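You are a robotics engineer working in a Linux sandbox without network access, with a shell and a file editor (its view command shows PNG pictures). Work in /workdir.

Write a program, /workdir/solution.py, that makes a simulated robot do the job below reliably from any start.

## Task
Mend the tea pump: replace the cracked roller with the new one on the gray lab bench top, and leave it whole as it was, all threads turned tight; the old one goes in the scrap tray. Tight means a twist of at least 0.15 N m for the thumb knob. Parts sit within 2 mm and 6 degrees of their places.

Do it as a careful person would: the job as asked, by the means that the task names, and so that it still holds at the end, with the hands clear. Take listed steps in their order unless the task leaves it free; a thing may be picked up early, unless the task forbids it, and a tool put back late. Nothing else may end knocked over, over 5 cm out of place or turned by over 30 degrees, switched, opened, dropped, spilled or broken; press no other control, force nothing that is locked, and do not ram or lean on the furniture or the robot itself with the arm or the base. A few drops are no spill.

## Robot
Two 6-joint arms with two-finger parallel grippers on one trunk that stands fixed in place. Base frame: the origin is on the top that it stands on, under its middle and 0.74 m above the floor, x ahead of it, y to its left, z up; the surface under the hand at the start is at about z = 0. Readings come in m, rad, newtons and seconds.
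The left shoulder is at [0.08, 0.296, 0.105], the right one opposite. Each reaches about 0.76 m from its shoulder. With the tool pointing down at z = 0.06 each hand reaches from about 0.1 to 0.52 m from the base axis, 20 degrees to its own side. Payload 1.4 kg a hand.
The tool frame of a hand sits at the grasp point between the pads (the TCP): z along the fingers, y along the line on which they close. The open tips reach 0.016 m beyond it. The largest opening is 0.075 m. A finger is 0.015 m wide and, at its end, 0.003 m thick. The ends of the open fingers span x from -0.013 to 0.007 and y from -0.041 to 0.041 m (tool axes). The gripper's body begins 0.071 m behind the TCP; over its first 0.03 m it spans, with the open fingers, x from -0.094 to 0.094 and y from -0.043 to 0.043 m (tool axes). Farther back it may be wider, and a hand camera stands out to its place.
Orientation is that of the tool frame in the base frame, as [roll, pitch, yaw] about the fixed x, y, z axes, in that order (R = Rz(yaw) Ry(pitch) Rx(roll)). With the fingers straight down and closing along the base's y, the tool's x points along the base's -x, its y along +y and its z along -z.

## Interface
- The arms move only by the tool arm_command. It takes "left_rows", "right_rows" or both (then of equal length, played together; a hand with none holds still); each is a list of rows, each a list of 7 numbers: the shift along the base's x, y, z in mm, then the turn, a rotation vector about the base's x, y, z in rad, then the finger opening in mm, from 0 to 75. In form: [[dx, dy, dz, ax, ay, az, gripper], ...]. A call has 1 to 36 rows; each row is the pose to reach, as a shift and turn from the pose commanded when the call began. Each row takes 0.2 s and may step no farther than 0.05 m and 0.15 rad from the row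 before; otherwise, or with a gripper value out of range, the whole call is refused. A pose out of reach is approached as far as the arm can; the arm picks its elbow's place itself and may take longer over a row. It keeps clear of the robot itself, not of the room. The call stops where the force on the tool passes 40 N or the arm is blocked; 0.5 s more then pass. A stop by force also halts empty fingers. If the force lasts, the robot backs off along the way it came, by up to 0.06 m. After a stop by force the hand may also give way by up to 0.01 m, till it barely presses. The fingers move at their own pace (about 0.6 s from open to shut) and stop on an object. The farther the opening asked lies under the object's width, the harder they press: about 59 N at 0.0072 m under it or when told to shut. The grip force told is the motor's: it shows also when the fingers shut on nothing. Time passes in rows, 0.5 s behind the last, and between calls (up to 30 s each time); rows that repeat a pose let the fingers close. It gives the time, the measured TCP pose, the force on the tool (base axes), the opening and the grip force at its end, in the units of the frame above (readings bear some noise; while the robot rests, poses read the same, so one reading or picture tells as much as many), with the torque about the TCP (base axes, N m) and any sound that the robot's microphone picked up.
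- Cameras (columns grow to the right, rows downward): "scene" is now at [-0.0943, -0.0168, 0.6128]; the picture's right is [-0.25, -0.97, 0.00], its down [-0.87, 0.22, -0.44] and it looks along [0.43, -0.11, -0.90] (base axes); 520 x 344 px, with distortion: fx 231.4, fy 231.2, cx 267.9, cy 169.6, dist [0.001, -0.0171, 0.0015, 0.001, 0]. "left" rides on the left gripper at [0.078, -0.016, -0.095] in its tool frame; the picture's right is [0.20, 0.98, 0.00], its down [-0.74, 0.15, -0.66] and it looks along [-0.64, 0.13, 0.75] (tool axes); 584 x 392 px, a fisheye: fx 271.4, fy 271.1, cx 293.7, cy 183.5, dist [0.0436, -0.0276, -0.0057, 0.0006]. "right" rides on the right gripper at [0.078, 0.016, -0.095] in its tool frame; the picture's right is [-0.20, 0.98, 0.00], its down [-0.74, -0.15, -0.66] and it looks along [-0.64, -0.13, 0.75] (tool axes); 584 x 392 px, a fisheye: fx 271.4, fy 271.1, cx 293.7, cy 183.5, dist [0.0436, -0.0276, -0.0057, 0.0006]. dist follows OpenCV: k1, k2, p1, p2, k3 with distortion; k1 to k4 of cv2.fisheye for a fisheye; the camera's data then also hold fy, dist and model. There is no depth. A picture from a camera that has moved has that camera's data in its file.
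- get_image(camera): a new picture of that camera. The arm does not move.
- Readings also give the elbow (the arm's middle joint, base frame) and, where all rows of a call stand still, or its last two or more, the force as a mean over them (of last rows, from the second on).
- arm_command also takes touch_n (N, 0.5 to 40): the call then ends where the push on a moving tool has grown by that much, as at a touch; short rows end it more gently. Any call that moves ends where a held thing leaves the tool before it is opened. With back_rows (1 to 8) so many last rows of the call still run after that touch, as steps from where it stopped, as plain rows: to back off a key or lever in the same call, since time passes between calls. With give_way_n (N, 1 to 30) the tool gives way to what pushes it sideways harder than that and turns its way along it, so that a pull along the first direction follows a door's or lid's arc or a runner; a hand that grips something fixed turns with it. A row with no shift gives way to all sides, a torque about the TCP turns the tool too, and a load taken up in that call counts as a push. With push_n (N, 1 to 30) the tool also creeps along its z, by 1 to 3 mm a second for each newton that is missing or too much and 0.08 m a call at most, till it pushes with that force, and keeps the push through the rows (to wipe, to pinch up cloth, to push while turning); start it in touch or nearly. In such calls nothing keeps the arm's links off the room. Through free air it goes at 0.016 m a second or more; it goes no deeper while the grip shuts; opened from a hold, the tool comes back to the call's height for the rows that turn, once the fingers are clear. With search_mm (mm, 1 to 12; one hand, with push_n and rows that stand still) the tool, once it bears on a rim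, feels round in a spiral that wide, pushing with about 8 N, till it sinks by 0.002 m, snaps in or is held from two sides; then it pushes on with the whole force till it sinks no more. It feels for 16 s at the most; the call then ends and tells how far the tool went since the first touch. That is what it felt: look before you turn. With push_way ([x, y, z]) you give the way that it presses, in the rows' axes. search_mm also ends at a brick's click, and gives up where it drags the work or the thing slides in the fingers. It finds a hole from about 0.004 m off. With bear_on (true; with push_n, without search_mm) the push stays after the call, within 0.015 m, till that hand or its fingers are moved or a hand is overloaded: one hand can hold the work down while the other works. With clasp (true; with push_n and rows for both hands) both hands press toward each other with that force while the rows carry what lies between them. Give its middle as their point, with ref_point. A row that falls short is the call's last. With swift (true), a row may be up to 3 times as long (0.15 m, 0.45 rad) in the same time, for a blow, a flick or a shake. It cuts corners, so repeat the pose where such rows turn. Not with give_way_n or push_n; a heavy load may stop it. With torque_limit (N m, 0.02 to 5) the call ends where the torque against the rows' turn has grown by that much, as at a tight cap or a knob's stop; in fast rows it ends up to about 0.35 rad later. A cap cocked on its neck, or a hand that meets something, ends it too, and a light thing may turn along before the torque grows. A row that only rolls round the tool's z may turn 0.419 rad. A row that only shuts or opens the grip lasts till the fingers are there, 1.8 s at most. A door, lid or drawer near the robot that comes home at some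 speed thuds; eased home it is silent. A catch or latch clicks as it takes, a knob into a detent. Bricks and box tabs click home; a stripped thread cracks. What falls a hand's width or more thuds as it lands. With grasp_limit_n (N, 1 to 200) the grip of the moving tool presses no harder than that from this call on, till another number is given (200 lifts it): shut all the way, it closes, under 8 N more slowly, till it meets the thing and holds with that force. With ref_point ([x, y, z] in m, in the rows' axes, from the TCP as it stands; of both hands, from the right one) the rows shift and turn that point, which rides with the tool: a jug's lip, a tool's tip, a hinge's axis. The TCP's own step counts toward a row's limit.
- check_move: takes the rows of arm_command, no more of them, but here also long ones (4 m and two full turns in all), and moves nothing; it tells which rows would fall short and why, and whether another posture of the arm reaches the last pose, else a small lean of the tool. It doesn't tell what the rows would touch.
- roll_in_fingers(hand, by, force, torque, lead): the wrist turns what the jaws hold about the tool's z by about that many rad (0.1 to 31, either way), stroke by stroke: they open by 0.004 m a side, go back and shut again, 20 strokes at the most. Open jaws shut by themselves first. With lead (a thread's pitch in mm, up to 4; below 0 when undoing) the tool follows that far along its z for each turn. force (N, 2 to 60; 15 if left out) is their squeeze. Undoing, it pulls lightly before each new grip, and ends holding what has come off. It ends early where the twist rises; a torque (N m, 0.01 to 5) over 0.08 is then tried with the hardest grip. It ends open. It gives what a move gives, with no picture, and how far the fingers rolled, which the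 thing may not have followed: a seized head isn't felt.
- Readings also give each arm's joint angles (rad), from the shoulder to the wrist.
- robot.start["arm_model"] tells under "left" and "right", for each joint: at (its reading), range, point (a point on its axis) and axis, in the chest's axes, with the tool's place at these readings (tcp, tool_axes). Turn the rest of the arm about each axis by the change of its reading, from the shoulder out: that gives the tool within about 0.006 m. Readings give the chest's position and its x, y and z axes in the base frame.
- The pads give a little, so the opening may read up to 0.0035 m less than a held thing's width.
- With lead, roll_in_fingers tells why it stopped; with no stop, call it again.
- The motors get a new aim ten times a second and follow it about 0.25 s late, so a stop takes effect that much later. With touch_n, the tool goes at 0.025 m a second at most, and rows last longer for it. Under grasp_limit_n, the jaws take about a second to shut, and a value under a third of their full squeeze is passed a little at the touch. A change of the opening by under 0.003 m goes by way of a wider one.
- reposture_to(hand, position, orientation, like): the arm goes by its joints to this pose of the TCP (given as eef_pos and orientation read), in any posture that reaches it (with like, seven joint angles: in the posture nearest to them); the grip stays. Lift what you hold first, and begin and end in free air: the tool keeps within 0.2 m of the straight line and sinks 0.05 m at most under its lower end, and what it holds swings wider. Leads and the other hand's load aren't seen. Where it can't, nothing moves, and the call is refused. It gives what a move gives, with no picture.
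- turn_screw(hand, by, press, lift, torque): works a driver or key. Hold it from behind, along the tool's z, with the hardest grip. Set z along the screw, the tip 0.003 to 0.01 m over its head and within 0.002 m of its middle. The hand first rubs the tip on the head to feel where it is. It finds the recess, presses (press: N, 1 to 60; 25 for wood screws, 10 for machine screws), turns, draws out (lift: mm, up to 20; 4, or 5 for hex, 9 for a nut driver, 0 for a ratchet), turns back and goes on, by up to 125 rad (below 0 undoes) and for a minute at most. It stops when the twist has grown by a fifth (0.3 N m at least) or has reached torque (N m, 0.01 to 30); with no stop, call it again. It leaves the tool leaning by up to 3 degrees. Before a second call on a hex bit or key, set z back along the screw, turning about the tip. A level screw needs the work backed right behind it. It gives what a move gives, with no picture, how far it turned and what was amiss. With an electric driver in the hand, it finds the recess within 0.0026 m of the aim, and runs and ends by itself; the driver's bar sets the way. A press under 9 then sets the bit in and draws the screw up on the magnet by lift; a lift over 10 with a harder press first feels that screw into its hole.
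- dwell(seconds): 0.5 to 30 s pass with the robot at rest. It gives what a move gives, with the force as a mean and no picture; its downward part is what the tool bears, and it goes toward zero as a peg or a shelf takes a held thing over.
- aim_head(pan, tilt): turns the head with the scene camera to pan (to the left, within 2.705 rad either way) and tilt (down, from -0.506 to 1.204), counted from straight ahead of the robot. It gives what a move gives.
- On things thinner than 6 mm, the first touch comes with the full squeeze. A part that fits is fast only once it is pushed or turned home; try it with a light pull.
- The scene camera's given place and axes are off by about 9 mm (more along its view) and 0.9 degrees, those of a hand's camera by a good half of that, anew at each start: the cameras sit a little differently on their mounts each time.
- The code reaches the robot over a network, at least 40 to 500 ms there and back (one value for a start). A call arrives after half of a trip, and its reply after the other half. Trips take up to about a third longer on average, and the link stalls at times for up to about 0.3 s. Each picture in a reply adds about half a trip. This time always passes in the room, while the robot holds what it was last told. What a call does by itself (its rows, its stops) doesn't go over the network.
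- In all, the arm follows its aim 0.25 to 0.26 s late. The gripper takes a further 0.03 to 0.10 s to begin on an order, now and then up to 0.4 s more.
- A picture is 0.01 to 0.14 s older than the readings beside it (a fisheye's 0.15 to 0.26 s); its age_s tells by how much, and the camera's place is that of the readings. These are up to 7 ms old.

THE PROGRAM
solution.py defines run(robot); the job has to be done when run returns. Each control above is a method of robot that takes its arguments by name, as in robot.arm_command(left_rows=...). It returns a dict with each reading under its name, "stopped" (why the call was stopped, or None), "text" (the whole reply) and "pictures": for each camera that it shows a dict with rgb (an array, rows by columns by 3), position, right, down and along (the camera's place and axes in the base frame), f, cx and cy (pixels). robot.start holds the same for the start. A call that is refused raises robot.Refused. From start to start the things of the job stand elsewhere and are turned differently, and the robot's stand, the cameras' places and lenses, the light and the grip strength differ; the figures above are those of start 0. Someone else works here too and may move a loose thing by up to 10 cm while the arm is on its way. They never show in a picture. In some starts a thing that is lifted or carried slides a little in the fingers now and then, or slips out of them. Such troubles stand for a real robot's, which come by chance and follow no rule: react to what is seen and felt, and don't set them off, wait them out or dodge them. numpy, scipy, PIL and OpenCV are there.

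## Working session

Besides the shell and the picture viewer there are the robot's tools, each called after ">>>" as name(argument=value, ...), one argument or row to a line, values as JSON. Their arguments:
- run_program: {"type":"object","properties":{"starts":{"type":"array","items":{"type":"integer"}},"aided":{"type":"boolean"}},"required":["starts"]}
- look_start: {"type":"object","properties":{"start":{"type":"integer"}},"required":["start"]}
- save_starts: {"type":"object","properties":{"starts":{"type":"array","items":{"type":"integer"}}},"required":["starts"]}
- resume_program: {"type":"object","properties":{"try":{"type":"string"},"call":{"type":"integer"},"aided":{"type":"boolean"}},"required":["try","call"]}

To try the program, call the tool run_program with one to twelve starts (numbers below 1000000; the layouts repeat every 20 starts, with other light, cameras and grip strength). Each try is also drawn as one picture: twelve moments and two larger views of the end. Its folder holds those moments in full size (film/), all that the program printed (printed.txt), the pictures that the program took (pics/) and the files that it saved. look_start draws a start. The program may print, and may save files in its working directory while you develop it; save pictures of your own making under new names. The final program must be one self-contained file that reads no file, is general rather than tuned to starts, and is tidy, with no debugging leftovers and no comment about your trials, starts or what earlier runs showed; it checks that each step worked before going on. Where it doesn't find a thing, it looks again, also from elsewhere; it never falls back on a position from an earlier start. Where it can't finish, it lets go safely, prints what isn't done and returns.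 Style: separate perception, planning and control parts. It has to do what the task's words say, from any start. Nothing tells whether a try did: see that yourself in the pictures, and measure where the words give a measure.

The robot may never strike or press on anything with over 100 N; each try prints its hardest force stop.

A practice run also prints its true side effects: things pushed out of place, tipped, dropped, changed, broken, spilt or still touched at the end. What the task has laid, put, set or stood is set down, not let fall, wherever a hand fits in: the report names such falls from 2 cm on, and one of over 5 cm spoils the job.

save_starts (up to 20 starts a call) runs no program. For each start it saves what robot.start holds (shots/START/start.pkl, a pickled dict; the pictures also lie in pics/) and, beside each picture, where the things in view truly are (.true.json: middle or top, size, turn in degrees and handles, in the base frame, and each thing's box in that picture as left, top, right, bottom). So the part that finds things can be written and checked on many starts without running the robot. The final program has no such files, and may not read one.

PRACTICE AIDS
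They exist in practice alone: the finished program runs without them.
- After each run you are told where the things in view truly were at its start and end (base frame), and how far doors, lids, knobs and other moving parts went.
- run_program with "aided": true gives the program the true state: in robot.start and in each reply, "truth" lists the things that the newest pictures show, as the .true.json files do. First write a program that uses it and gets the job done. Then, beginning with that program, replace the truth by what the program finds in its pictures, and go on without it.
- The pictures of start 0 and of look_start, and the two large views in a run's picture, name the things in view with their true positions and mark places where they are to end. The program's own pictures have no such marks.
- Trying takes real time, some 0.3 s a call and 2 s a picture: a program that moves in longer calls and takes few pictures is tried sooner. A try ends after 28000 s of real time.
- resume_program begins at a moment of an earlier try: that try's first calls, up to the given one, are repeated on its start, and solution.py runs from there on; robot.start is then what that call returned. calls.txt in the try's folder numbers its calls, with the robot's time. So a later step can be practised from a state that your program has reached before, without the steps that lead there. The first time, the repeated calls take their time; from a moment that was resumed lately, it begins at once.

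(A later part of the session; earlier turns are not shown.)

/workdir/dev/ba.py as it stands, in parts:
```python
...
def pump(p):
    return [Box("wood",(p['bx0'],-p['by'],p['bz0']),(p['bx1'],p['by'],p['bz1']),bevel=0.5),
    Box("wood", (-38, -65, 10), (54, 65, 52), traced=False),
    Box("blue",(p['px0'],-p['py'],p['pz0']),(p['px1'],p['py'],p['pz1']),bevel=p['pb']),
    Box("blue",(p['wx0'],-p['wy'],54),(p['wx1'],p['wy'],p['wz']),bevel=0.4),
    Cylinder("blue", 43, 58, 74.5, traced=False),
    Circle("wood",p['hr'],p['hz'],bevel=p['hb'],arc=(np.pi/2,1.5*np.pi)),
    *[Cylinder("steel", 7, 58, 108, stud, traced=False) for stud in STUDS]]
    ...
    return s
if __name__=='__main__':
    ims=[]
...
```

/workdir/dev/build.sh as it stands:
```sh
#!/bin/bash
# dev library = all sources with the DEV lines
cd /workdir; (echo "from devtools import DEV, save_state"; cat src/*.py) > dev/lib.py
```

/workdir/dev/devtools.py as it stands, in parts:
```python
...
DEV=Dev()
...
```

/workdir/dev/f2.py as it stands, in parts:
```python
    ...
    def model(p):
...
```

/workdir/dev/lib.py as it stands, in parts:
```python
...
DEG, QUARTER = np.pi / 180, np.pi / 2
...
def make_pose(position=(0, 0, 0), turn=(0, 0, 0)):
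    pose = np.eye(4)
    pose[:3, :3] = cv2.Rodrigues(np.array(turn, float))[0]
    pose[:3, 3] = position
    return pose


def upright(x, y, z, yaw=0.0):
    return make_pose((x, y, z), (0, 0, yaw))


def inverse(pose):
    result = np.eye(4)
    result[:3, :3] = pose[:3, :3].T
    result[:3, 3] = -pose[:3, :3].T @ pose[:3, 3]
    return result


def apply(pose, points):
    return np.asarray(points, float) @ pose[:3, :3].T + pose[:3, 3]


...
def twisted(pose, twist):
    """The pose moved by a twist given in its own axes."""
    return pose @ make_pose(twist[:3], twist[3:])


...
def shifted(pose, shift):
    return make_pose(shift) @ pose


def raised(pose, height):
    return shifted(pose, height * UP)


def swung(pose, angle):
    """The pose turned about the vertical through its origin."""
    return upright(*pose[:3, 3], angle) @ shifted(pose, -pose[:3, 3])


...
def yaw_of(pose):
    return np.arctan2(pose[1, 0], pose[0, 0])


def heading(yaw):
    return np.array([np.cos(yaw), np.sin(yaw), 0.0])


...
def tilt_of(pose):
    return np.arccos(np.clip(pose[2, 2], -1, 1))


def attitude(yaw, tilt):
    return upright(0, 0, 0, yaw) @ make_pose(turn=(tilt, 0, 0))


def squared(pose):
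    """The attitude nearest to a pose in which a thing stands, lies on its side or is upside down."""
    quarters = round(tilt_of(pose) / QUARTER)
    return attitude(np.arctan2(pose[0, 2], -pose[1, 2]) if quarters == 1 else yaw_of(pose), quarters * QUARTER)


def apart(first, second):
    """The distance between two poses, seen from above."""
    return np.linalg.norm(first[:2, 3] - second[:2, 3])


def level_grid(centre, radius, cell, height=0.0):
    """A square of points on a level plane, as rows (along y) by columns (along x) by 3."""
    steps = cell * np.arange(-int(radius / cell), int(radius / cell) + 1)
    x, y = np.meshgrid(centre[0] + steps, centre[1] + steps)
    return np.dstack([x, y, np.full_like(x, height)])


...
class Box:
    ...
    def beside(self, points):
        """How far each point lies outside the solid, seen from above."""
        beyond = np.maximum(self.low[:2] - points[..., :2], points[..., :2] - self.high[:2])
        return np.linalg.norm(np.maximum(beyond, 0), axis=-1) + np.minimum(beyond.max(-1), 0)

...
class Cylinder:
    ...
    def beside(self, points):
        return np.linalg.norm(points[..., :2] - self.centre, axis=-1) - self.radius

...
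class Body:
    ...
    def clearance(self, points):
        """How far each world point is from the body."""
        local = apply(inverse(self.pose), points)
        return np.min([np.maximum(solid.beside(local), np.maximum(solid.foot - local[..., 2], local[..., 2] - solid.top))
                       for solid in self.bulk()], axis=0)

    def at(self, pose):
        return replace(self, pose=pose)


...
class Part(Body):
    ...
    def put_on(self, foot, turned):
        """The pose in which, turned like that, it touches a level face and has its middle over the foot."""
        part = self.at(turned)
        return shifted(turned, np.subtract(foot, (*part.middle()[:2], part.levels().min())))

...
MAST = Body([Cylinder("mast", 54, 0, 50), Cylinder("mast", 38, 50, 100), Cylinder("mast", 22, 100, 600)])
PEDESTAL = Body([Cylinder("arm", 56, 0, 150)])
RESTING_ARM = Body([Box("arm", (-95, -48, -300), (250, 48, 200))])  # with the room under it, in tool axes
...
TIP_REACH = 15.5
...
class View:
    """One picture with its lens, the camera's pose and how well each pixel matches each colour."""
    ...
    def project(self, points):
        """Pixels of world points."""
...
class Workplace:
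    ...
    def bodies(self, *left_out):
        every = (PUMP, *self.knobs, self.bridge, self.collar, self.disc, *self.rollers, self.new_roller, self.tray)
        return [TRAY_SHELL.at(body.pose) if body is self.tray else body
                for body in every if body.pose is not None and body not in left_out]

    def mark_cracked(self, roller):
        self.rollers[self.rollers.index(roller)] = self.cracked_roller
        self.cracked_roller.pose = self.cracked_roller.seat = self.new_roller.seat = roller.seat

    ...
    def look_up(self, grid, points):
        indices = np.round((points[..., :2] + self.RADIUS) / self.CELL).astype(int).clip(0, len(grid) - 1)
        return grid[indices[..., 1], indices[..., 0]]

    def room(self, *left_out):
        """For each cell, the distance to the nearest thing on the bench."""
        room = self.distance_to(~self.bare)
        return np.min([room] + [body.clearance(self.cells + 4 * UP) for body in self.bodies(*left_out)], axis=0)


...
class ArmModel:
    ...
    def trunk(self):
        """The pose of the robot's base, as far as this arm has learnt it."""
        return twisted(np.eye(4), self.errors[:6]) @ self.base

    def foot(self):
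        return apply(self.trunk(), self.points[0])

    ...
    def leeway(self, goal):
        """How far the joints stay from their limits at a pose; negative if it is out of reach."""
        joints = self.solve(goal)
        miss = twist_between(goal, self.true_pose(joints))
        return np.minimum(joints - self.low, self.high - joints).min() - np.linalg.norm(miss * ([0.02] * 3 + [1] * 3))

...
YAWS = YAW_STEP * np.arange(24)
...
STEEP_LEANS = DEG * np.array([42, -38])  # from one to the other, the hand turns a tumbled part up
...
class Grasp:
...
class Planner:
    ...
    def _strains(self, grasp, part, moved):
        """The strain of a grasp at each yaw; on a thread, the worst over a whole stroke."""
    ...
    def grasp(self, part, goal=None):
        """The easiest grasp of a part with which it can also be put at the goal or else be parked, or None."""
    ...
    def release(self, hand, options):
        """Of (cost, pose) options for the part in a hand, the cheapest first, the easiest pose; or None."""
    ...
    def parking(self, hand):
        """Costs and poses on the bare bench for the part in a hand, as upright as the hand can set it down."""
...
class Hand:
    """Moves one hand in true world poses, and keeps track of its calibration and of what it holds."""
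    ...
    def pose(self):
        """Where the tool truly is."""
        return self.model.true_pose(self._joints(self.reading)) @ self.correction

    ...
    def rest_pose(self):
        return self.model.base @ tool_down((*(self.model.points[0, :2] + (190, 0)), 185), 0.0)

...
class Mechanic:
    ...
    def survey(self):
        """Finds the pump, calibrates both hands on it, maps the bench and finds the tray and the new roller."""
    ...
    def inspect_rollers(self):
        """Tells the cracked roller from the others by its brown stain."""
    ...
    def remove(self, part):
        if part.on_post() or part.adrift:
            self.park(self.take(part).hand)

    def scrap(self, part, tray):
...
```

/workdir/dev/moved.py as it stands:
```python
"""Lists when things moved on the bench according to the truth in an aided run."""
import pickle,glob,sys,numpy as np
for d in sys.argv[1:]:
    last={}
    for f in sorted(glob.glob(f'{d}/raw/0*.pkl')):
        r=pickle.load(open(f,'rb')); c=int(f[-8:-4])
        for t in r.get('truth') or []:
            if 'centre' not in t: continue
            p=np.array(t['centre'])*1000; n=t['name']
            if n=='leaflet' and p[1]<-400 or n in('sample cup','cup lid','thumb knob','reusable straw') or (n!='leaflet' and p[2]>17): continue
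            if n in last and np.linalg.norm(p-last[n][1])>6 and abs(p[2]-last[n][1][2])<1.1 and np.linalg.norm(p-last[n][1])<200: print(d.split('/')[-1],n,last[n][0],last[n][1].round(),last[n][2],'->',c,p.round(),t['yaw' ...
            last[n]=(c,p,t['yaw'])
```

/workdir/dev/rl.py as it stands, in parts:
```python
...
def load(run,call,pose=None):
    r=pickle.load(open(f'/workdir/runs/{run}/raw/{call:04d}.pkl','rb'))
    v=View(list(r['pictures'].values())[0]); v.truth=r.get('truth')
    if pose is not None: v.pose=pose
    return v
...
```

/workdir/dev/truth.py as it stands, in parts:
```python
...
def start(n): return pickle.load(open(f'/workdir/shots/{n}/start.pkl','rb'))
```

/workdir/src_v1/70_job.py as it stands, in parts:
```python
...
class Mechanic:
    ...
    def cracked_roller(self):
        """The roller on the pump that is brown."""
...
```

```bash
cd /workdir; cat src/10* | sed -n 1,140p
```

```text
import copy
import functools
import itertools
from dataclasses import dataclass, replace

import cv2
import numpy as np
from scipy import ndimage
from scipy.spatial.transform import Rotation


# ======================================================================================
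# Geometry (mm and rad; a pose is a 4 x 4 matrix, a twist is a shift and then a turn)
# ======================================================================================

DEG, QUARTER = np.pi / 180, np.pi / 2
UP = np.array([0.0, 0.0, 1.0])


def make_pose(position=(0, 0, 0), turn=(0, 0, 0)):
    pose = np.eye(4)
    pose[:3, :3] = cv2.Rodrigues(np.array(turn, float))[0]
    pose[:3, 3] = position
    return pose


def upright(x, y, z, yaw=0.0):
    return make_pose((x, y, z), (0, 0, yaw))


def inverse(pose):
    result = np.eye(4)
    result[:3, :3] = pose[:3, :3].T
    result[:3, 3] = -pose[:3, :3].T @ pose[:3, 3]
    return result


def apply(pose, points):
    return np.asarray(points, float) @ pose[:3, :3].T + pose[:3, 3]


def turn_vector(matrix):
    return Rotation.from_matrix(matrix).as_rotvec()


def twisted(pose, twist):
    """The pose moved by a twist given in its own axes."""
    return pose @ make_pose(twist[:3], twist[3:])


def twist_between(start, end):
    step = inverse(start) @ end
    return np.r_[step[:3, 3], turn_vector(step[:3, :3])]


def shifted(pose, shift):
    return make_pose(shift) @ pose


def raised(pose, height):
    return shifted(pose, height * UP)


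def swung(pose, angle):
    """The pose turned about the vertical through its origin."""
    return upright(*pose[:3, 3], angle) @ shifted(pose, -pose[:3, 3])


def part_way(start, goal, share):
    turn = turn_vector(start[:3, :3].T @ goal[:3, :3])
    return shifted(start @ make_pose(turn=share * turn), share * (goal - start)[:3, 3])


def between(start, goal, step, turn_step):
    """Poses along the straight way to the goal, the start left out."""
    twist = twist_between(start, goal)
    count = int(max(np.linalg.norm(twist[:3]) / step, np.linalg.norm(twist[3:]) / turn_step)) + 1
    return [part_way(start, goal, (number + 1) / count) for number in range(count)]


def yaw_of(pose):
    return np.arctan2(pose[1, 0], pose[0, 0])


def heading(yaw):
    return np.array([np.cos(yaw), np.sin(yaw), 0.0])


def wrap(angle, period=2 * np.pi):
    return (angle + period / 2) % period - period / 2


def unit(vectors):
    return vectors / np.maximum(np.linalg.norm(vectors, axis=-1, keepdims=True), 1e-12)


def tilt_of(pose):
    return np.arccos(np.clip(pose[2, 2], -1, 1))


def attitude(yaw, tilt):
    return upright(0, 0, 0, yaw) @ make_pose(turn=(tilt, 0, 0))


def squared(pose):
    """The attitude nearest to a pose in which a thing stands, lies on its side or is upside down."""
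    quarters = round(tilt_of(pose) / QUARTER)
    return attitude(np.arctan2(pose[0, 2], -pose[1, 2]) if quarters == 1 else yaw_of(pose), quarters * QUARTER)


def apart(first, second):
    """The distance between two poses, seen from above."""
    return np.linalg.norm(first[:2, 3] - second[:2, 3])


def level_grid(centre, radius, cell, height=0.0):
    """A square of points on a level plane, as rows (along y) by columns (along x) by 3."""
    steps = cell * np.arange(-int(radius / cell), int(radius / cell) + 1)
    x, y = np.meshgrid(centre[0] + steps, centre[1] + steps)
    return np.dstack([x, y, np.full_like(x, height)])


def spread(*sigmas):
    """A covariance of independent values."""
    return np.diag(np.square(np.array(sigmas, float)))


def carried(covariance, pose):
    """The covariance of a frame's twist, in the axes of a body that rides in it at this pose."""
    back = pose[:3, :3].T
    adjoint = np.block([[back, -back @ np.cross(np.eye(3), pose[:3, 3])], [np.zeros((3, 3)), back]])
    return adjoint @ covariance @ adjoint.T


# ======================================================================================
# Shapes
# ======================================================================================

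class Box:
    """A block with rounded edges, aligned with the axes of its body."""
```

```bash
cd /workdir/dev; ls ../runs | tr '\n' ' '; timeout 500 python moved.py ../runs/016* ../runs/018* ../runs/019* ../runs/020* 2>&1 | tail -40
```

```text
002_start1 003_start0 004_start8 005_start0 006_start0 007_start0 008_start0 009_start0 010_start1 010_start2 010_start3 011_start4 011_start5 012_start10 012_start11 012_start12 012_start13 012_start14 012_start15 012_start4 012_start5 012_start6 012_start7 012_start8 012_start9 013_start10 013_start11 013_start12 013_start13 013_start14 013_start16 013_start17 013_start18 013_start19 013_start7 013_start8 013_start9 014_start10 014_start11 014_start12 014_start18 015_start18 016_start0 016_start1 016_start13 016_start15 016_start16 016_start18 016_start19 016_start2 016_start3 016_start4 016_start5 016_start6 017_start27 017_start28 017_start29 017_start34 018_start9 019_start29 020_start11 020_start14 020_start17 020_start2 020_start4 020_start7 020_start8 020_start9 016_start4 bearing bridge 266 [296. 298.   4.] 90.0 -> 268 [328. 376.   4.] 90.0
020_start14 roller 219 [258. 164.  12.] -12.0 -> 234 [220. 118.  12.] -72.0
020_start14 rotor disc 273 [314. 117.   4.] -1.0 -> 287 [303.  93.   4.] -36.0
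020_start7 shaft collar 261 [123. -77.   5.] -30.0 -> 263 [ 60. -26.   5.] -22.0
020_start9 rotor disc 220 [110. -72.   4.] 0.0 -> 229 [131. -65.   4.] -14.0
```

```bash
cd /workdir/dev; bash build.sh; cat > p1.py <<'E'
from lib import *
import lib,sys,pickle
Hand.may_go=lambda s,g:True
m,P=pickle.load(open(sys.argv[1],'rb')); w=m.workplace; p=getattr(w,sys.argv[2])
print(p.pose[:3,3],tilt_of(p.pose)/DEG,yaw_of(squared(p.pose))/DEG)
for h in m.hands:
    for lean in (-38,-30,-24,-12,0,16,24,32,42):
        s=m.planner._strains(Grasp(h,0.,lean*DEG+1e-9,(0,0)),p,p)
        print(h.side,lean,[(round(y/DEG),round(c,1)) for y,c in zip(YAWS,s) if np.isfinite(c)])
E
python p1.py ../runs/020_start7/st/0267_mishap.pkl collar; ls ../runs/020_start8/st ../runs/020_start11/st | grep mishap | tr '\n' ' '; python p1.py ../runs/020_start8/st/0156_mishap.pkl collar;  python p1.py ../runs/020_start11/st/0199_mishap.pkl cracked_roller
```

```text
[-175.17   99.76   -0.29] 0.008535414616081845 60.06279786787297
left -38 []
left -30 []
left -24 []
left -12 []
left 0 []
left 16 []
left 24 []
left 32 []
left 42 []
right -38 []
right -30 []
right -24 []
right -12 []
right 0 []
right 16 []
right 24 []
right 32 []
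right 42 []
0109_mishap.pkl 0187_mishap.pkl 0193_mishap.pkl 0199_mishap.pkl 0205_mishap.pkl 0211_mishap.pkl 0381_mishap.pkl 0106_mishap.pkl 0112_mishap.pkl 0146_mishap.pkl 0152_mishap.pkl 0156_mishap.pkl 0160_mishap.pkl 0164_mishap.pkl [-91.94 -46.09  10.79] 89.9972610067568 -86.36197001640836
left -38 []
left -30 []
left -24 []
left -12 []
left 0 []
left 16 []
left 24 []
left 32 []
left 42 []
right -38 []
right -30 []
right -24 []
right -12 []
right 0 []
right 16 []
right 24 []
right 32 []
right 42 []
[ -31.52 -171.95    9.  ] 88.63646287667471 -91.20127199244635
left -38 []
left -30 []
left -24 []
left -12 []
left 0 []
left 16 []
left 24 []
left 32 []
left 42 []
right -38 []
right -30 []
right -24 []
right -12 []
right 0 []
right 16 []
right 24 []
right 32 []
right 42 []
```

```bash
cd /workdir; ls runs/020_start8/ov | sed -n '/0146/,$p' | tr '\n' ' '; ls runs/020_start11/ov | tr '\n' ' ' | grep -o '018.*021[0-9]' ; sed -n '181,206p' runs/020_start8/log.txt | cut -c1-200; sed -n '370,380p' runs/020_start11/log.txt | cut -c1-200
```

```text
018.jpg 0020.jpg 0025.jpg 0028.jpg 0030.jpg 0032.jpg 0053.jpg 0055.jpg 0057.jpg 0062.jpg 0065.jpg 0067.jpg 0085.jpg 0089.jpg 0091.jpg 0096.jpg 0098.jpg 0100.jpg 0104.jpg 0113.jpg 0115.jpg 0117.jpg 0122.jpg 0127.jpg 0129.jpg 0134.jpg 0136.jpg 0138.jpg 0142.jpg 0146.jpg 0148.jpg 0153.jpg 0156.jpg 0158.jpg 0162.jpg 0164.jpg 0166.jpg 0171.jpg 0174.jpg 0176.jpg 0178.jpg 0185.jpg 0191.jpg 0193.jpg 0197.jpg 0199.jpg 0203.jpg 0205.jpg 0209.jpg 0211.jpg 0215.jpg 0217.jpg 0219
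[148]       lag [-0. -0. -0.]
[149]       lag [-0.51 -0.3   0.61]
[150] look right 221 227 innov [-0.23 -0.26 -0.11  0.03 -0.03  0.06] at [ -2.42  -3.63 170.64]
[151]       lag [ 0.17  0.46 -0.85]
[152] look right 171 178 innov [-0.13 -0.07  0.43  0.   -0.03  0.03] at [ -2.54  -2.45 168.71]
[152] refine shaft collar 27 60 0.42 [-97.84 -45.5    7.14] -0.25 6.96 TRUE [-97. -46.  10.] 95.0 90
[152] refine shaft collar 27 63 0.42 [-96.56 -46.4   12.8 ] 35.39 79.65 TRUE [-97. -46.  10.] 95.0 90
[152] refine shaft collar 23 53 1.0 [-96.46 -45.62  11.08] 62.9 89.99 TRUE [-97. -46.  10.] 95.0 90
[152] refine shaft collar 27 59 0.67 [-96.24 -45.69  12.13] 63.94 86.96 TRUE [-97. -46.  10.] 95.0 90
[152] refine shaft collar 55 55 1.0 [-96.49 -45.92  10.89] 93.23 90.0 TRUE [-97. -46.  10.] 95.0 90
[152] refine shaft collar 42 53 0.0 [-96.37 -45.97  11.  ] 102.07 90.0 TRUE [-97. -46.  10.] 95.0 90
[152] refine shaft collar 45 55 0.5 [-96.5  -45.96  10.77] 101.96 88.98 TRUE [-97. -46.  10.] 95.0 90
[152] refine shaft collar 21 51 0.0 [-96.36 -45.5   11.07] -117.28 90.0 TRUE [-97. -46.  10.] 95.0 90
[152] refine shaft collar 53 53 0.0 [-96.49 -45.92  10.9 ] -86.98 90.0 TRUE [-97. -46.  10.] 95.0 90
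[152] refine shaft collar 41 53 0.0 [-96.36 -45.98  10.97] -77.84 90.0 TRUE [-97. -46.  10.] 95.0 90
[152] refine shaft collar 47 53 0.0 [-96.53 -45.88  10.46] -78.38 91.17 TRUE [-97. -46.  10.] 95.0 90
[152] refine shaft collar 27 65 0.17 [-95.31 -45.32   7.05] -0.27 7.74 TRUE [-97. -46.  10.] 95.0 90
[152] refine shaft collar 26 63 0.42 [-96.46 -46.43  12.9 ] 35.61 79.99 TRUE [-97. -46.  10.] 95.0 90
[152] refine shaft collar 55 55 1.0 [-96.48 -45.92  10.9 ] 93.23 90.0 TRUE [-97. -46.  10.] 95.0 90
[152] refine shaft collar 41 53 0.0 [-96.32 -45.97  11.02] 102.32 90.0 TRUE [-97. -46.  10.] 95.0 90
[152] refine shaft collar 46 55 0.5 [-96.44 -45.94  10.8 ] 101.39 88.93 TRUE [-97. -46.  10.] 95.0 90
[152] refine shaft collar 53 53 0.0 [-96.49 -45.92  10.91] -86.97 90.0 TRUE [-97. -46.  10.] 95.0 90
[152] refine shaft collar 40 53 0.0 [-96.33 -45.97  10.98] -77.94 90.0 TRUE [-97. -46.  10.] 95.0 90
[152] refine shaft collar 46 53 0.0 [-96.37 -45.93  10.72] -78.3 91.39 TRUE [-97. -46.  10.] 95.0 90
[152] plan shaft collar None inf
[152] MISHAP no hand gets at the shaft collar
[191] refine cracked roller 17 34 0.0 [ 40.07 -40.23  73.49] -117.9 91.5 TRUE [ -49. -171.    9.] -113.0 90
[191] refine cracked roller 19 32 0.0 [ 38.65 -37.51  69.33] -87.18 90.0 TRUE [ -49. -171.    9.] -113.0 90
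[191] refine cracked roller 22 38 0.0 [ 39.48 -40.05  73.96] -90.29 92.06 TRUE [ -49. -171.    9.] -113.0 90
[192]       lag [ 0.97  0.47 -0.43]
[193] look right 261 269 innov [ 0.35  0.68  0.24 -0.09  0.09 -0.06] at [  36.09 -167.29  168.55]
[193] refine scrap tray 106 114 0.0 [  34.75 -167.92   12.9 ] 106.96 0.06 TRUE [  34. -167.   13.] -73.0 0
[193] refine scrap tray 59 128 0.0 [  50.21 -163.22   13.56] 106.84 0.01 TRUE [  34. -167.   13.] -73.0 0
[193] refine scrap tray 51 82 0.0 [  13.34 -174.41   13.51] 106.97 0.03 TRUE [  34. -167.   13.] -73.0 0
[193] plan cracked roller None inf
[193] MISHAP no hand gets at the cracked roller
[195]       lag [ 0.1  0.2 -0.4]
```

```bash
cd /workdir/dev; cat > p2.py <<'E'
from lib import *
import lib,sys,pickle
m,P=pickle.load(open(sys.argv[1],'rb')); w=m.workplace; p=getattr(w,sys.argv[2])
for h in m.hands:
    print(h.side,h.model.trunk()[:3,3],h.model.foot(), P)
    R=[]
    for lean in (-38,-30,-24,-12,0,16,24,32,42):
      for y in YAWS:
        tool=Grasp(h,y,lean*DEG,(0,0)).tool(p); model=h.model
        skin=model.skin(tool,p.gape); pts=apply(tool,skin); bt=(TIP_REACH-skin[:,2]).clip(0,90)
        obs=[*w.bodies(p),MAST.at(model.trunk()),PEDESTAL.at(upright(*model.foot()[:2],0))]+[RESTING_ARM.at(o.rest_pose()) for o in m.hands if o is not h]
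        g=np.array([b.clearance(pts)-0.1*bt for b in obs]); i,j=np.unravel_index(g.argmin(),g.shape)
        R.append((min(g.min(),1000*(model.leeway(tool)+0.005)),lean,round(y/DEG),round(g.min(),1),obs[i].name or obs[i].solids[0].colour,skin[j].round(),round(pts[bt>30,2].min(),1),round(model.leeway(tool),2)))
    for r in sorted(R,key=lambda r:-r[0])[:int(sys.argv[3])]: print('  ',*r[1:])
E
python p2.py ../runs/020_start7/st/0267_mishap.pkl collar 10; python - <<'E'
import pickle,numpy as np
np.set_printoptions(precision=3,suppress=True)
s=pickle.load(open('../shots/0/start.pkl','rb'))
d=s['arm_model']['right']
for k in d: print(k,np.array(d[k]).tolist())
E
```

```text
left [-229.46  128.85   -0.2 ] [-169.57  428.9    63.79] [ 235. -125.    0.]
   -30 255 -8.3 pump [ -94.   45. -100.] 15.1 0.04
   42 120 -9.3 mast [-28. -24.  -8.] 17.3 0.15
   32 105 -9.8 mast [-28. -17.  -8.] 29.7 -0.0
   -30 285 -10.3 pump [ -94.   -6. -100.] 15.1 0.34
   -38 285 -10.9 pump [-122.  -63. -136.] 9.2 0.24
   -30 270 -11.2 pump [ -94.   32. -100.] 15.1 0.18
   -30 300 -11.2 pump [ -94.  -45. -100.] 15.1 0.52
   -30 315 -11.7 mast [ 96.  26. -86.] 15.1 0.58
   -12 225 -12.1 mast [  71.  -26. -115.] 27.5 0.28
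   -38 330 -12.3 mast [ 6. 20. 12.] 9.2 0.33
right [-243.24  126.48   -0.23] [-182.37 -173.35   63.83] [ 235. -125.    0.]
   -24 330 -0.5 mast [ 6. 20. 16.] 19.4 0.29
   -30 330 -0.5 mast [ 6. 20. 16.] 15.1 0.21
   -30 315 -0.9 mast [ 96.  26. -86.] 15.1 0.33
   -30 345 -2.1 mast [ 6. 21.  6.] 15.1 0.11
   -38 330 -3.6 bridge [-94.  45. -68.] 9.2 0.1
   32 120 -3.7 mast [-34. -25. -14.] 29.7 0.21
   42 120 -3.8 pump [ 96.  26. -86.] 17.3 0.05
   -12 330 -3.9 mast [  6.  33. -32.] 27.5 0.45
   32 105 -4.2 pump [  96.   -9. -115.] 29.7 0.51
   32 90 -4.2 pump [  96.  -26. -115.] 29.7 0.72
at [0.00593, 0.46496, 0.0, 1.28369, 1.42925, 1.56818, 0.00995]
range [[-2.58309, 3.01942], [-1.53589, 2.05949], [0.0, 0.0], [0.03491, 3.05433], [-1.53589, 1.53589], [0.03491, 3.10669], [-2.05949, 2.05949]]
point [[0.06, -0.3, -0.0409], [0.08, -0.2999, 0.0], [0.08, -0.2999, 0.0], [0.1984, -0.2992, 0.236], [0.4501, -0.2977, 0.2517], [0.4869, -0.2975, 0.1764], [0.4461, -0.2976, 0.1425]]
axis [[0.0, 0.0, 1.0], [-0.0059, 1.0, 0.0], [0.0, 0.0, 0.0], [-0.0059, 1.0, 0.0], [-0.0059, 1.0, 0.0], [-0.9993, -0.0059, 0.0362], [-0.0362, 0.0024, -0.9993]]
slides [False, False, False, False, False, False, False]
tcp [0.3974, -0.2971, 0.0132]
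tool_axes [[-0.9993, 0.0041, 0.0362], [0.0042, 1.0, 0.0022], [-0.0362, 0.0024, -0.9993]]
```

```bash
cd /workdir/dev; cat > p3.py <<'E'
from lib import *
import lib,sys,pickle,glob
for d in sorted(glob.glob('../runs/016*')+glob.glob('../runs/020*')):
    f=sorted(glob.glob(d+'/st/*remove.pkl'))[-1]
    try: m,P=pickle.load(open(f,'rb'))
    except Exception as e: print(d,e); continue
    a,b=[h.model.trunk()[:2,3]+P[:2] for h in m.hands]
    feet=[apply(twisted(np.eye(4),h.model.errors[:6])@h.model.base@twisted(make_pose(h.model.points[0]),h.model.errors[6:12]),(0,0,0)) for h in m.hands]
    print(d[8:],a.round(),b.round(),((a+b)/2).round(),(m.scene_base[:2,3]+P[:2]).round(),(np.mean(feet,0)[:2]+P[:2]-(60,0)).round())
E
python p3.py
```

```text
016_start0 [-1. -4.] [-3.  3.] [-2. -0.] [-4.  8.] [-2. -1.]
016_start1 [-1.  7.] [-2.  1.] [-1.  4.] [-6. 14.] [1. 3.]
016_start13 [ 9. -1.] [-7.  2.] [1. 0.] [12. -3.] [-1.  0.]
016_start15 [8. 0.] [ 2. -5.] [ 5. -2.] [ 3. 15.] [ 7. -3.]
016_start16 [-12.   2.] [-2. -2.] [-7.  0.] [-6. -6.] [-6.  0.]
016_start18 [-11.   2.] [ 2. -2.] [-4. -0.] [ 6. -0.] [-7.  0.]
016_start19 [-4. -0.] [ 7. -9.] [ 2. -5.] [-4. -6.] [ 3. -4.]
016_start2 [-3. -0.] [11.  1.] [4. 1.] [8. 3.] [2. 1.]
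016_start3 [ 3. -1.] [-1. -2.] [ 1. -1.] [-26.  -8.] [ 6. -1.]
016_start4 [-1.  1.] [-3. -8.] [-2. -3.] [-12.   0.] [-0. -4.]
016_start5 [12.  4.] [13. -1.] [13.  1.] [-4. -5.] [17.  2.]
016_start6 [-0. -2.] [-5. -4.] [-3. -3.] [ 1. -1.] [-2. -3.]
020_start11 [-1.  2.] [12.  2.] [5. 2.] [ 4. -7.] [4. 2.]
020_start14 [-13.   3.] [ 5. -1.] [-4.  1.] [-8.  2.] [-3.  2.]
020_start17 [13. -1.] [ 5. -3.] [ 9. -2.] [-6.  9.] [11. -2.]
020_start2 [-4.  2.] [11.  2.] [4. 2.] [8. 3.] [3. 2.]
020_start4 [-1.  0.] [-5. -8.] [-3. -4.] [-12.   0.] [-1. -4.]
020_start7 [6. 4.] [-8.  2.] [-1.  3.] [-4.  1.] [-1.  3.]
020_start8 [-10.   1.] [-2. -3.] [-6. -1.] [-18.   6.] [-2. -1.]
020_start9 [-4.  0.] [ 0. -0.] [-2. -0.] [-17.  -0.] [ 1. -0.]
```

```bash
cd /workdir/dev; cat rl.py | head -30; cat > p4.py <<'E'
from lib import *
import lib,sys,pickle,glob
ims=[]
for c in (263,267):
    m,P=pickle.load(open(f'../runs/020_start7/st/{c:04d}_mishap.pkl','rb')); h=m.hands[1]
    r=pickle.load(open(f'../runs/020_start7/raw/{c:04d}.pkl','rb')); v=View(r['pictures']['right']); v.pose=h.pose()@h.mount
    z=4; im=cv2.resize(r['pictures']['right']['rgb'],None,fx=z,fy=z,interpolation=cv2.INTER_CUBIC)
    for R,zz,col in ((40,0,(255,0,0)),(45,0,(0,255,0)),(40,50,(255,255,0)),(45,50,(0,255,255))):
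        for a in np.arange(0,6.28,0.05):
            u=v.project(np.array([[-235+R*np.cos(a),125+R*np.sin(a),zz]]))[0]; cv2.circle(im,tuple(int(x) for x in (u+.5)*z),1,col,-1)
    ims.append(im[800:1568,1536:2336] if c==263 else im[200:968,1100:1900])
cv2.imwrite('../v/a.png',np.hstack(ims)[...,::-1])
E
python p4.py
```

```text
from lib import *
from devtools import tile
import pickle
def load(run,call,pose=None):
    r=pickle.load(open(f'/workdir/runs/{run}/raw/{call:04d}.pkl','rb'))
    v=View(list(r['pictures'].values())[0]); v.truth=r.get('truth')
    if pose is not None: v.pose=pose
    return v
def zoom(v,centre,half=32,z=6,marks=(),gamma=0.7):
    c=v.project(np.array(centre,float)).round().astype(int)
    pad=cv2.copyMakeBorder(v.rgb,200,200,200,200,cv2.BORDER_CONSTANT)
    im=pad[c[1]-half+200:c[1]+half+200,c[0]-half+200:c[0]+half+200]
    im=cv2.resize((255*(im/255)**gamma).astype(np.uint8),None,fx=z,fy=z,interpolation=cv2.INTER_CUBIC)
    for pts,col in marks:
        for u in v.project(np.array(pts,float)):
            p=((u+0.5-(c-half))*z-0.5).round().astype(int); cv2.circle(im,tuple(map(int,p)),1,col,-1)
    return im
def ring(c,r,z,n=16): a=np.linspace(0,2*np.pi,n,endpoint=False); return np.c_[c[0]+r*np.cos(a),c[1]+r*np.sin(a),np.full(n,z)]
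def moves(run):
    out={}
    with open(f'/workdir/runs/{run}/raw/moves.pkl','rb') as f:
        while True:
            try: c,n,k,r=pickle.load(f); out[c]=(n,k,r)
            except EOFError: return out
def rd(r,side): return make_pose(np.array(r[side+'_eef_pos'])*1000,Rotation.from_euler('xyz',r[side+'_orientation']).as_rotvec())
```

View /workdir/v/a.png

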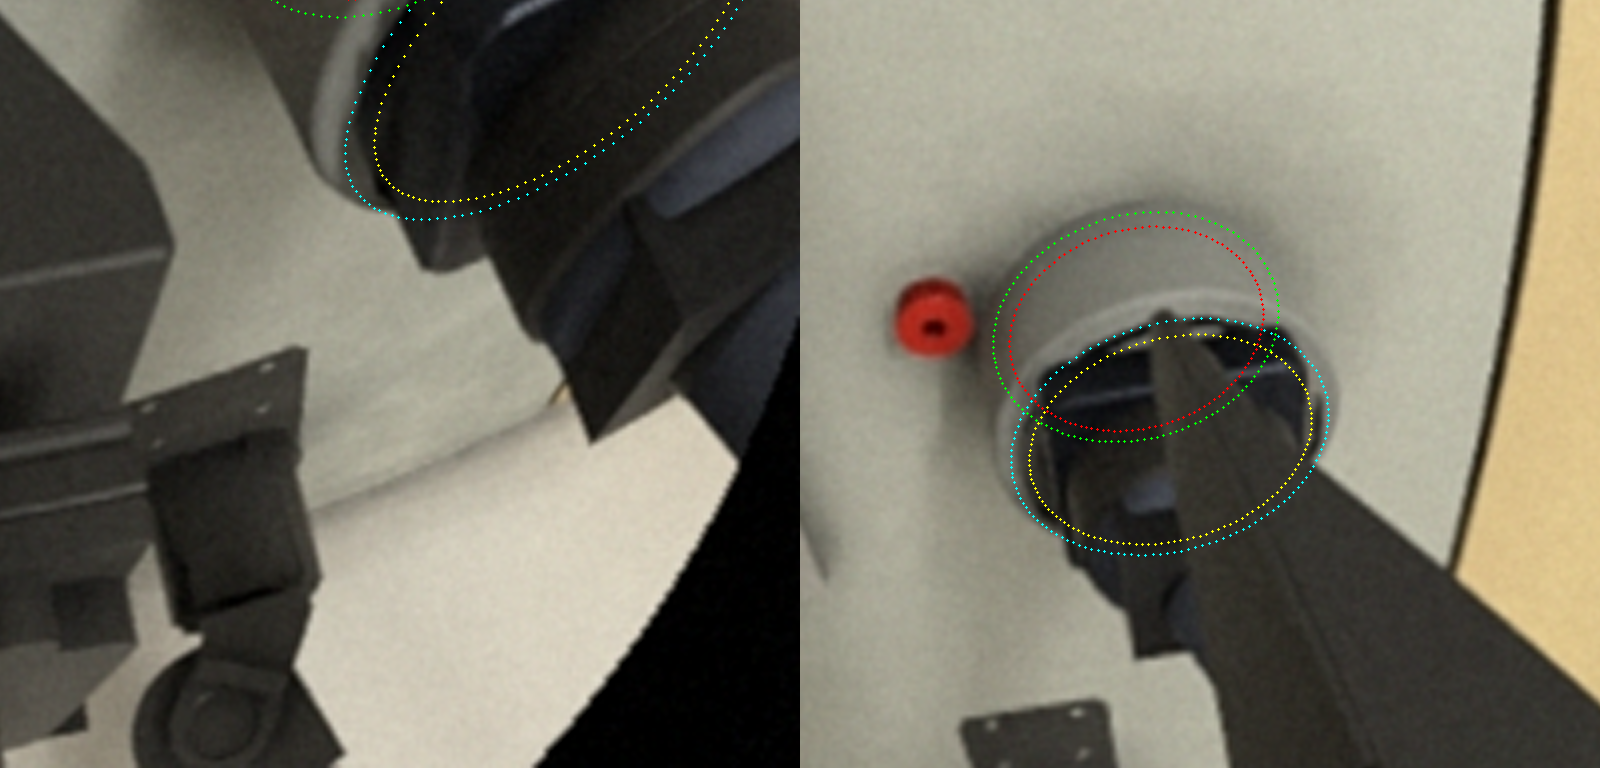

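```bash
cd /workdir/dev; cat > mc2.py <<'E'
"""Offline Monte-Carlo: park the parts by the planner, move each by up to 100 mm, see whether a grasp exists."""
import os; os.environ['OMP_NUM_THREADS']=os.environ['OPENBLAS_NUM_THREADS']='1'
from lib import *
import lib,sys,glob,pickle,time,collections,multiprocessing as mp
Hand.may_go=lambda s,g:True
DEV.quiet=True; N=int(sys.argv[1])
def one(d):
    rng=np.random.default_rng(int(d.split('start')[-1]))
    m,P=pickle.load(open(sorted(glob.glob(f'{d}/st/*survey.pkl'))[-1],'rb')); w=m.workplace; out=[]; t=time.time()
    m2,_=pickle.load(open(sorted(glob.glob(f'{d}/st/*inspect_rollers.pkl'))[-1],'rb'))
    stack=[*w.knobs,w.bridge,w.collar,w.disc]
    for p in stack:
        g=m.planner.grasp(p); h=g.hand
        for o in m.hands: o.resting=o is not h
        h.load,h.hold=p,inverse(g.tool(p))@p.pose; p.pose=raised(p.pose,60)
        p.pose=m.planner.release(h,m.planner.parking(h)); h.load=None
    s=m2.workplace.new_roller.seat
    w.mark_cracked(min(w.rollers,key=lambda r:0 if s is None else apart(r.pose,s))); w.cracked_roller.pose=raised(w.tray.pose,4)
    parked=[(p.name,p.pose.copy()) for p in [w.new_roller,*stack,w.tray]]
    for p in [w.new_roller,*stack[::-1]]:
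        p0=p.pose; room=w.room(p); fp=level_grid((0,0),90,4.).reshape(-1,3); fp=fp[p.solids[0].beside(fp)<0]; k=0
        while k<N:
            q=shifted(swung(p0,rng.normal()*0.1),rng.uniform(55,100)*heading(rng.uniform(0,6.3)))
            if w.look_up(room,apply(q,fp)).min()<3: continue
            k+=1; p.pose=q; g=m.planner.grasp(p,p.seat); r='ok'
            if not g: g=m.planner.grasp(p); r='repark' if g else 'NONE'
            out.append((p.name,q,r))
            if r=='NONE': pickle.dump((m,P),open(f"/tmp/none/{d.split('start')[-1]}_{p.name.split()[-1]}{w.knobs.index(p) if p in w.knobs else ''}_{k}.pkl",'wb'))
        p.pose=p.seat
    return d,P,w.bare,parked,out
if __name__=='__main__':
    os.system('rm -rf /tmp/none; mkdir -p /tmp/none')
    D=sorted(glob.glob('../runs/016*'))+[f'../runs/020_start{s}' for s in (7,8,9,11,14,17)]
    R=mp.Pool(2).map(one,D,1); ims=[]; C=collections.Counter()
    for d,P,bare,parked,out in R:
        im=cv2.resize(np.dstack([150+bare*90]*3).astype(np.uint8),None,fx=2,fy=2,interpolation=0); px=lambda x:tuple(int(v) for v in (np.array(x[:2])+560)/2)
        cv2.rectangle(im,px((-60,-85)),px((75,85)),(200,100,0),1)
        for c in ((0,0),(60,300),(60,-300)): cv2.circle(im,px(np.array(c)-P[:2]),25,(0,0,0),1)
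        for n,q in parked:
            if n=='bridge': cv2.line(im,px(apply(q,(0,-60,0))),px(apply(q,(0,60,0))),(90,90,90),8)
            else: cv2.circle(im,px(q[:2,3]),{'rotor disc':13,'scrap tray':22}.get(n,6),(90,90,90),-1 if n!='scrap tray' else 1)
        for n,q,r in out:
            C[r]+=1; C[n]+=r=='NONE'; cv2.circle(im,px(q[:2,3]),2 if r=='ok' else 4,{'ok':(0,160,0),'repark':(255,0,0),'NONE':(0,0,255)}[r],-1)
        im=np.ascontiguousarray(im[70:490,130:390][::-1]); cv2.putText(im,d.split('start')[-1],(5,20),0,0.7,(0,0,0)); ims.append(im)
    cv2.imwrite('../v/a.png',np.vstack([np.hstack(ims[i:i+6]) for i in (0,6,12)])); print(dict(C))
E
time python mc2.py 6; ls /tmp/none
```

```text
Still running in the background as job /tmp/bash_jobs.1000/0f7df3273ec9 (pid 6290).
```

View /workdir/v/a.png

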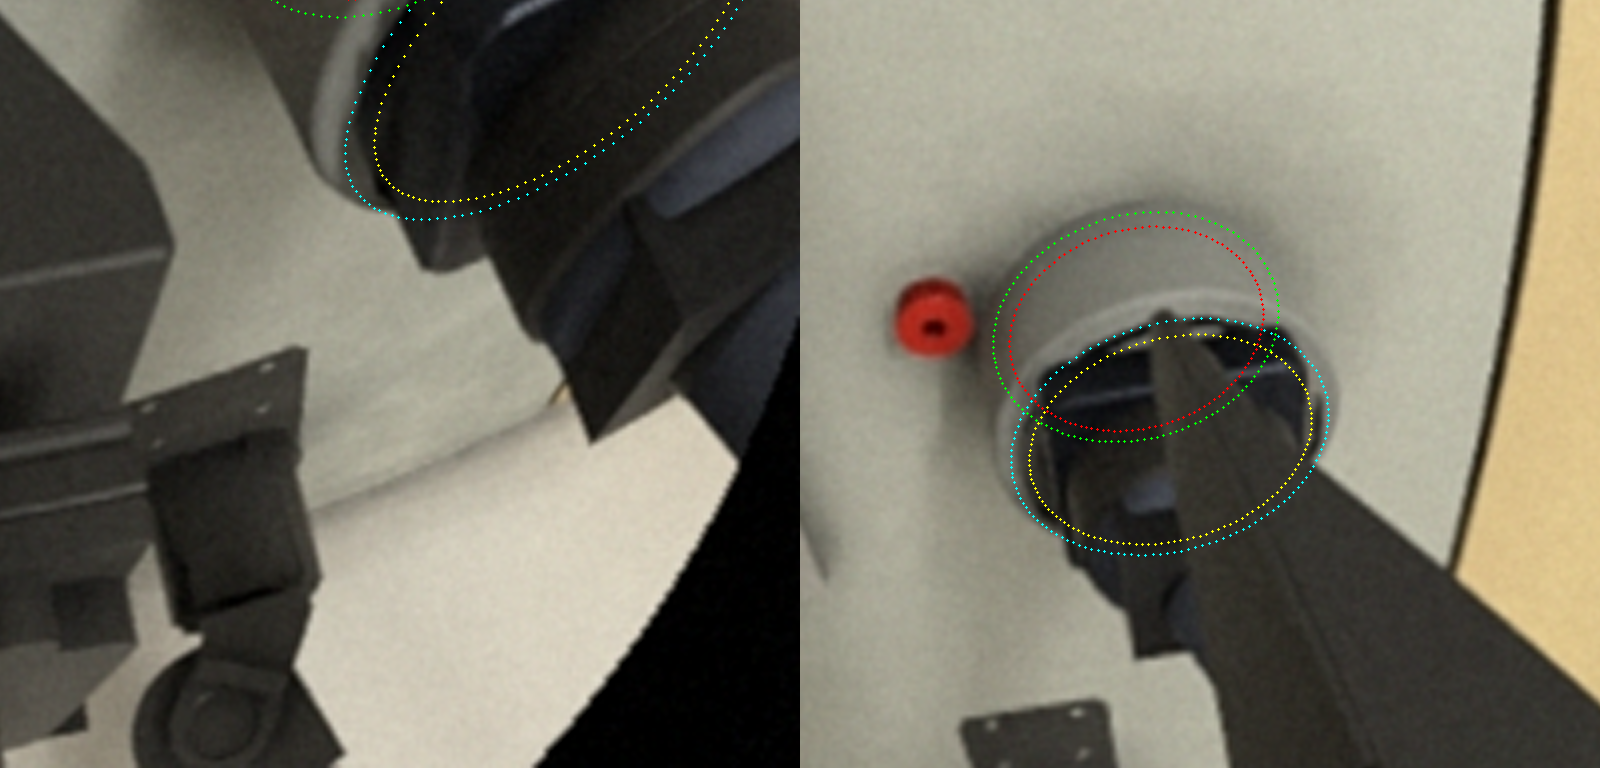

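```bash
cat /tmp/bash_jobs.1000/0f7df3273ec9/stdout | tr '\n' ' '; cat /tmp/bash_jobs.1000/0f7df3273ec9/stderr
```

```text
{'ok': 619, 'new roller': 0, 'rotor disc': 2, 'shaft collar': 1, 'bridge': 2, 'repark': 24, 'thumb knob': 0, 'NONE': 5} 11_collar_2.pkl 13_disc_1.pkl 15_bridge_6.pkl 1_bridge_1.pkl 1_disc_4.pkl 
real	10m25.477s
user	19m44.863s
sys	0m5.235s
```

View /workdir/v/a.png

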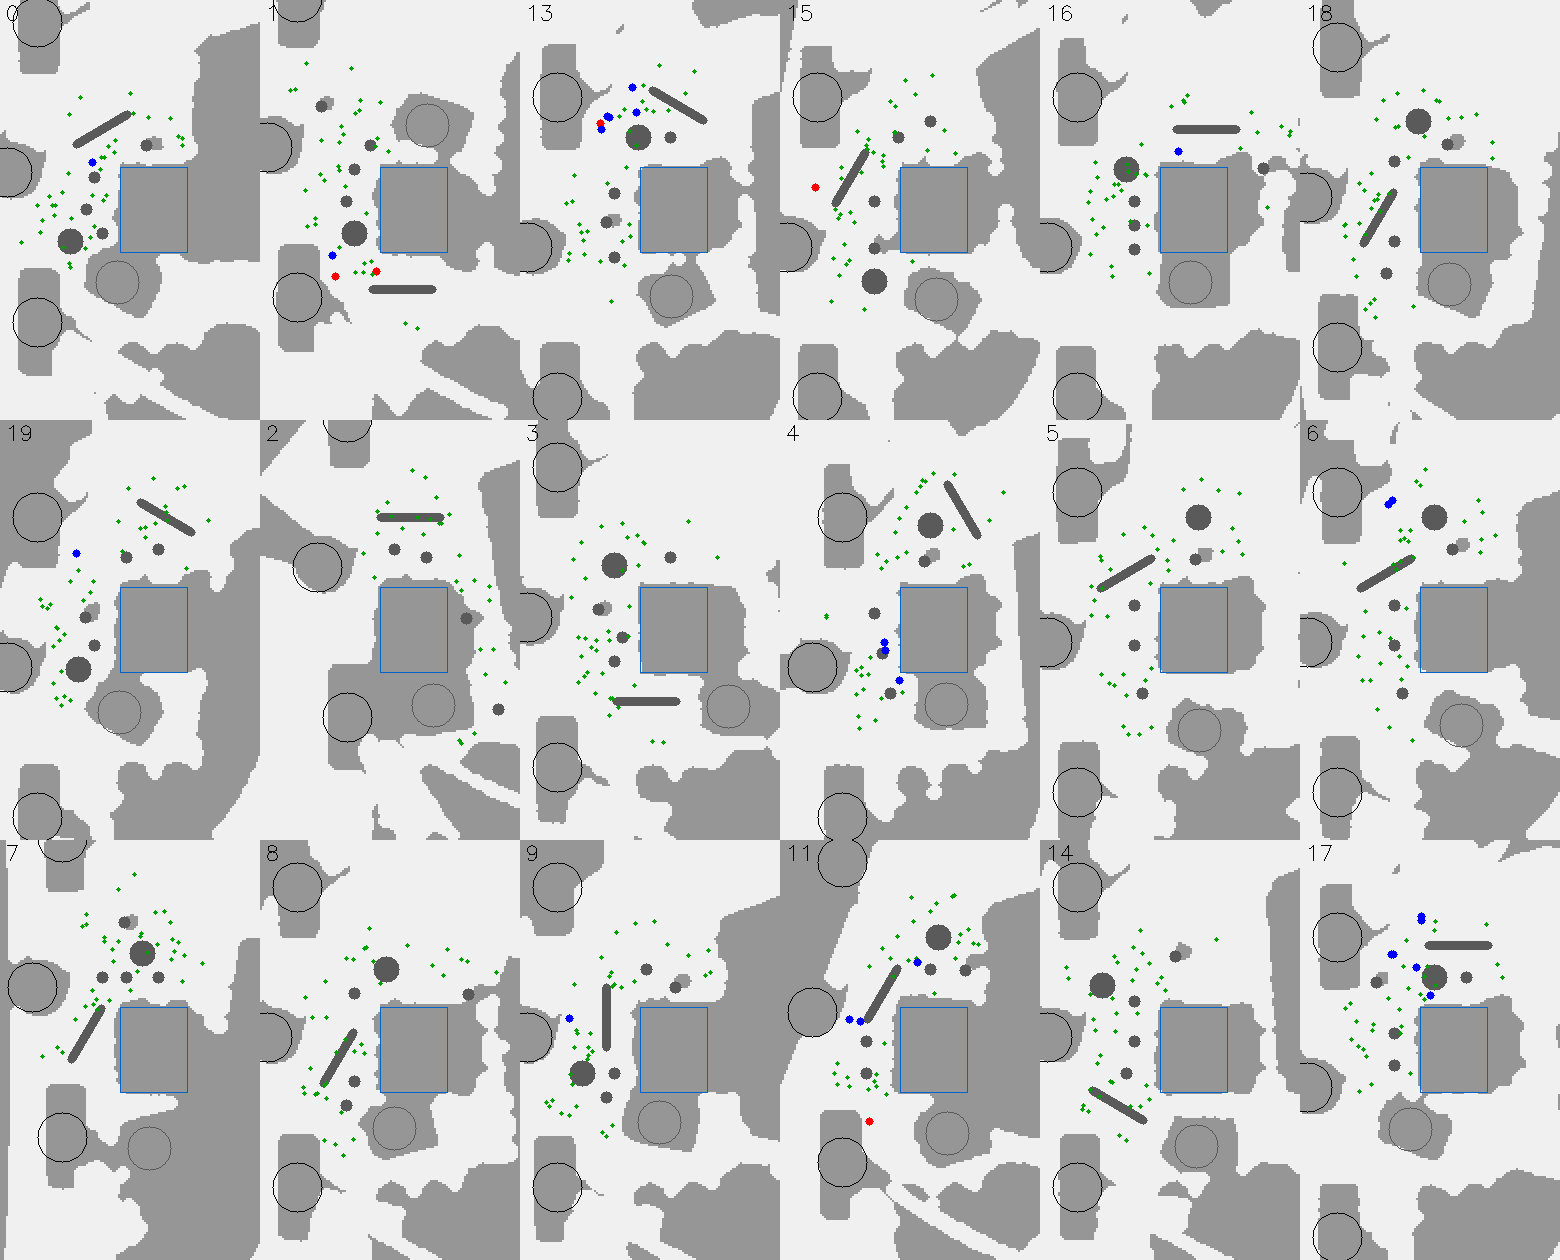

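```bash
cd /workdir/dev; cat > mc3.py <<'E'
"""Offline Monte-Carlo: tumbled parts round the pump."""
import os; os.environ['OMP_NUM_THREADS']=os.environ['OPENBLAS_NUM_THREADS']='1'
from lib import *
import lib,sys,glob,pickle,time,collections,multiprocessing as mp
Hand.may_go=lambda s,g:True
DEV.quiet=True; N=int(sys.argv[1])
def one(d):
    rng=np.random.default_rng(int(d.split('start')[-1]))
    m,P=pickle.load(open(sorted(glob.glob(f'{d}/st/*scrap.pkl'))[-1],'rb')); w=m.workplace; out=[]
    for p in [w.new_roller,w.disc,w.collar,w.bridge,*w.knobs[::-1]]:
        room=w.room(p); k=0
        while k<N and p.tumbles:
            x=rng.uniform(70,220)*heading(rng.uniform(0,6.3)); q=p.put_on(x,attitude(rng.uniform(0,6.3),QUARTER))
            if w.look_up(room,x)<14: continue
            k+=1; p.pose=q; p.adrift=True; g=m.planner.grasp(p); r=('ok' if g.lean in STEEP_LEANS else 'repark') if g else 'NONE'
            out.append((p.name,q,r))
        p.pose=p.seat; p.adrift=False
    return d,P,w.bare,out
if __name__=='__main__':
    D=sorted(glob.glob('../runs/016*'))
    R=mp.Pool(2).map(one,D,1); ims=[]; C=collections.Counter()
    for d,P,bare,out in R:
        im=cv2.resize(np.dstack([150+bare*90]*3).astype(np.uint8),None,fx=2,fy=2,interpolation=0); px=lambda x:tuple(int(v) for v in (np.array(x[:2])+560)/2)
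        cv2.rectangle(im,px((-60,-85)),px((75,85)),(200,100,0),1)
        for c in ((0,0),(60,300),(60,-300)): cv2.circle(im,px(np.array(c)-P[:2]),25,(0,0,0),1)
        for n,q,r in out:
            C[r]+=1; C[n]+=r=='NONE'; cv2.line(im,px(apply(q,(0,0,-5))),px(apply(q,(0,0,20))),{'ok':(0,160,0),'repark':(255,0,0),'NONE':(0,0,255)}[r],2)
        im=np.ascontiguousarray(im[150:410,140:400][::-1]); cv2.putText(im,d.split('start')[-1],(5,20),0,0.7,(0,0,0)); ims.append(im)
    cv2.imwrite('../v/a.png',np.vstack([np.hstack(ims[i:i+4]) for i in (0,4,8)])); print(dict(C))
E
time python mc3.py 5
```

```text
{'repark': 158, 'new roller': 6, 'ok': 60, 'shaft collar': 6, 'NONE': 22, 'thumb knob': 10}
real	1m13.328s
user	2m13.145s
sys	0m7.160s
```

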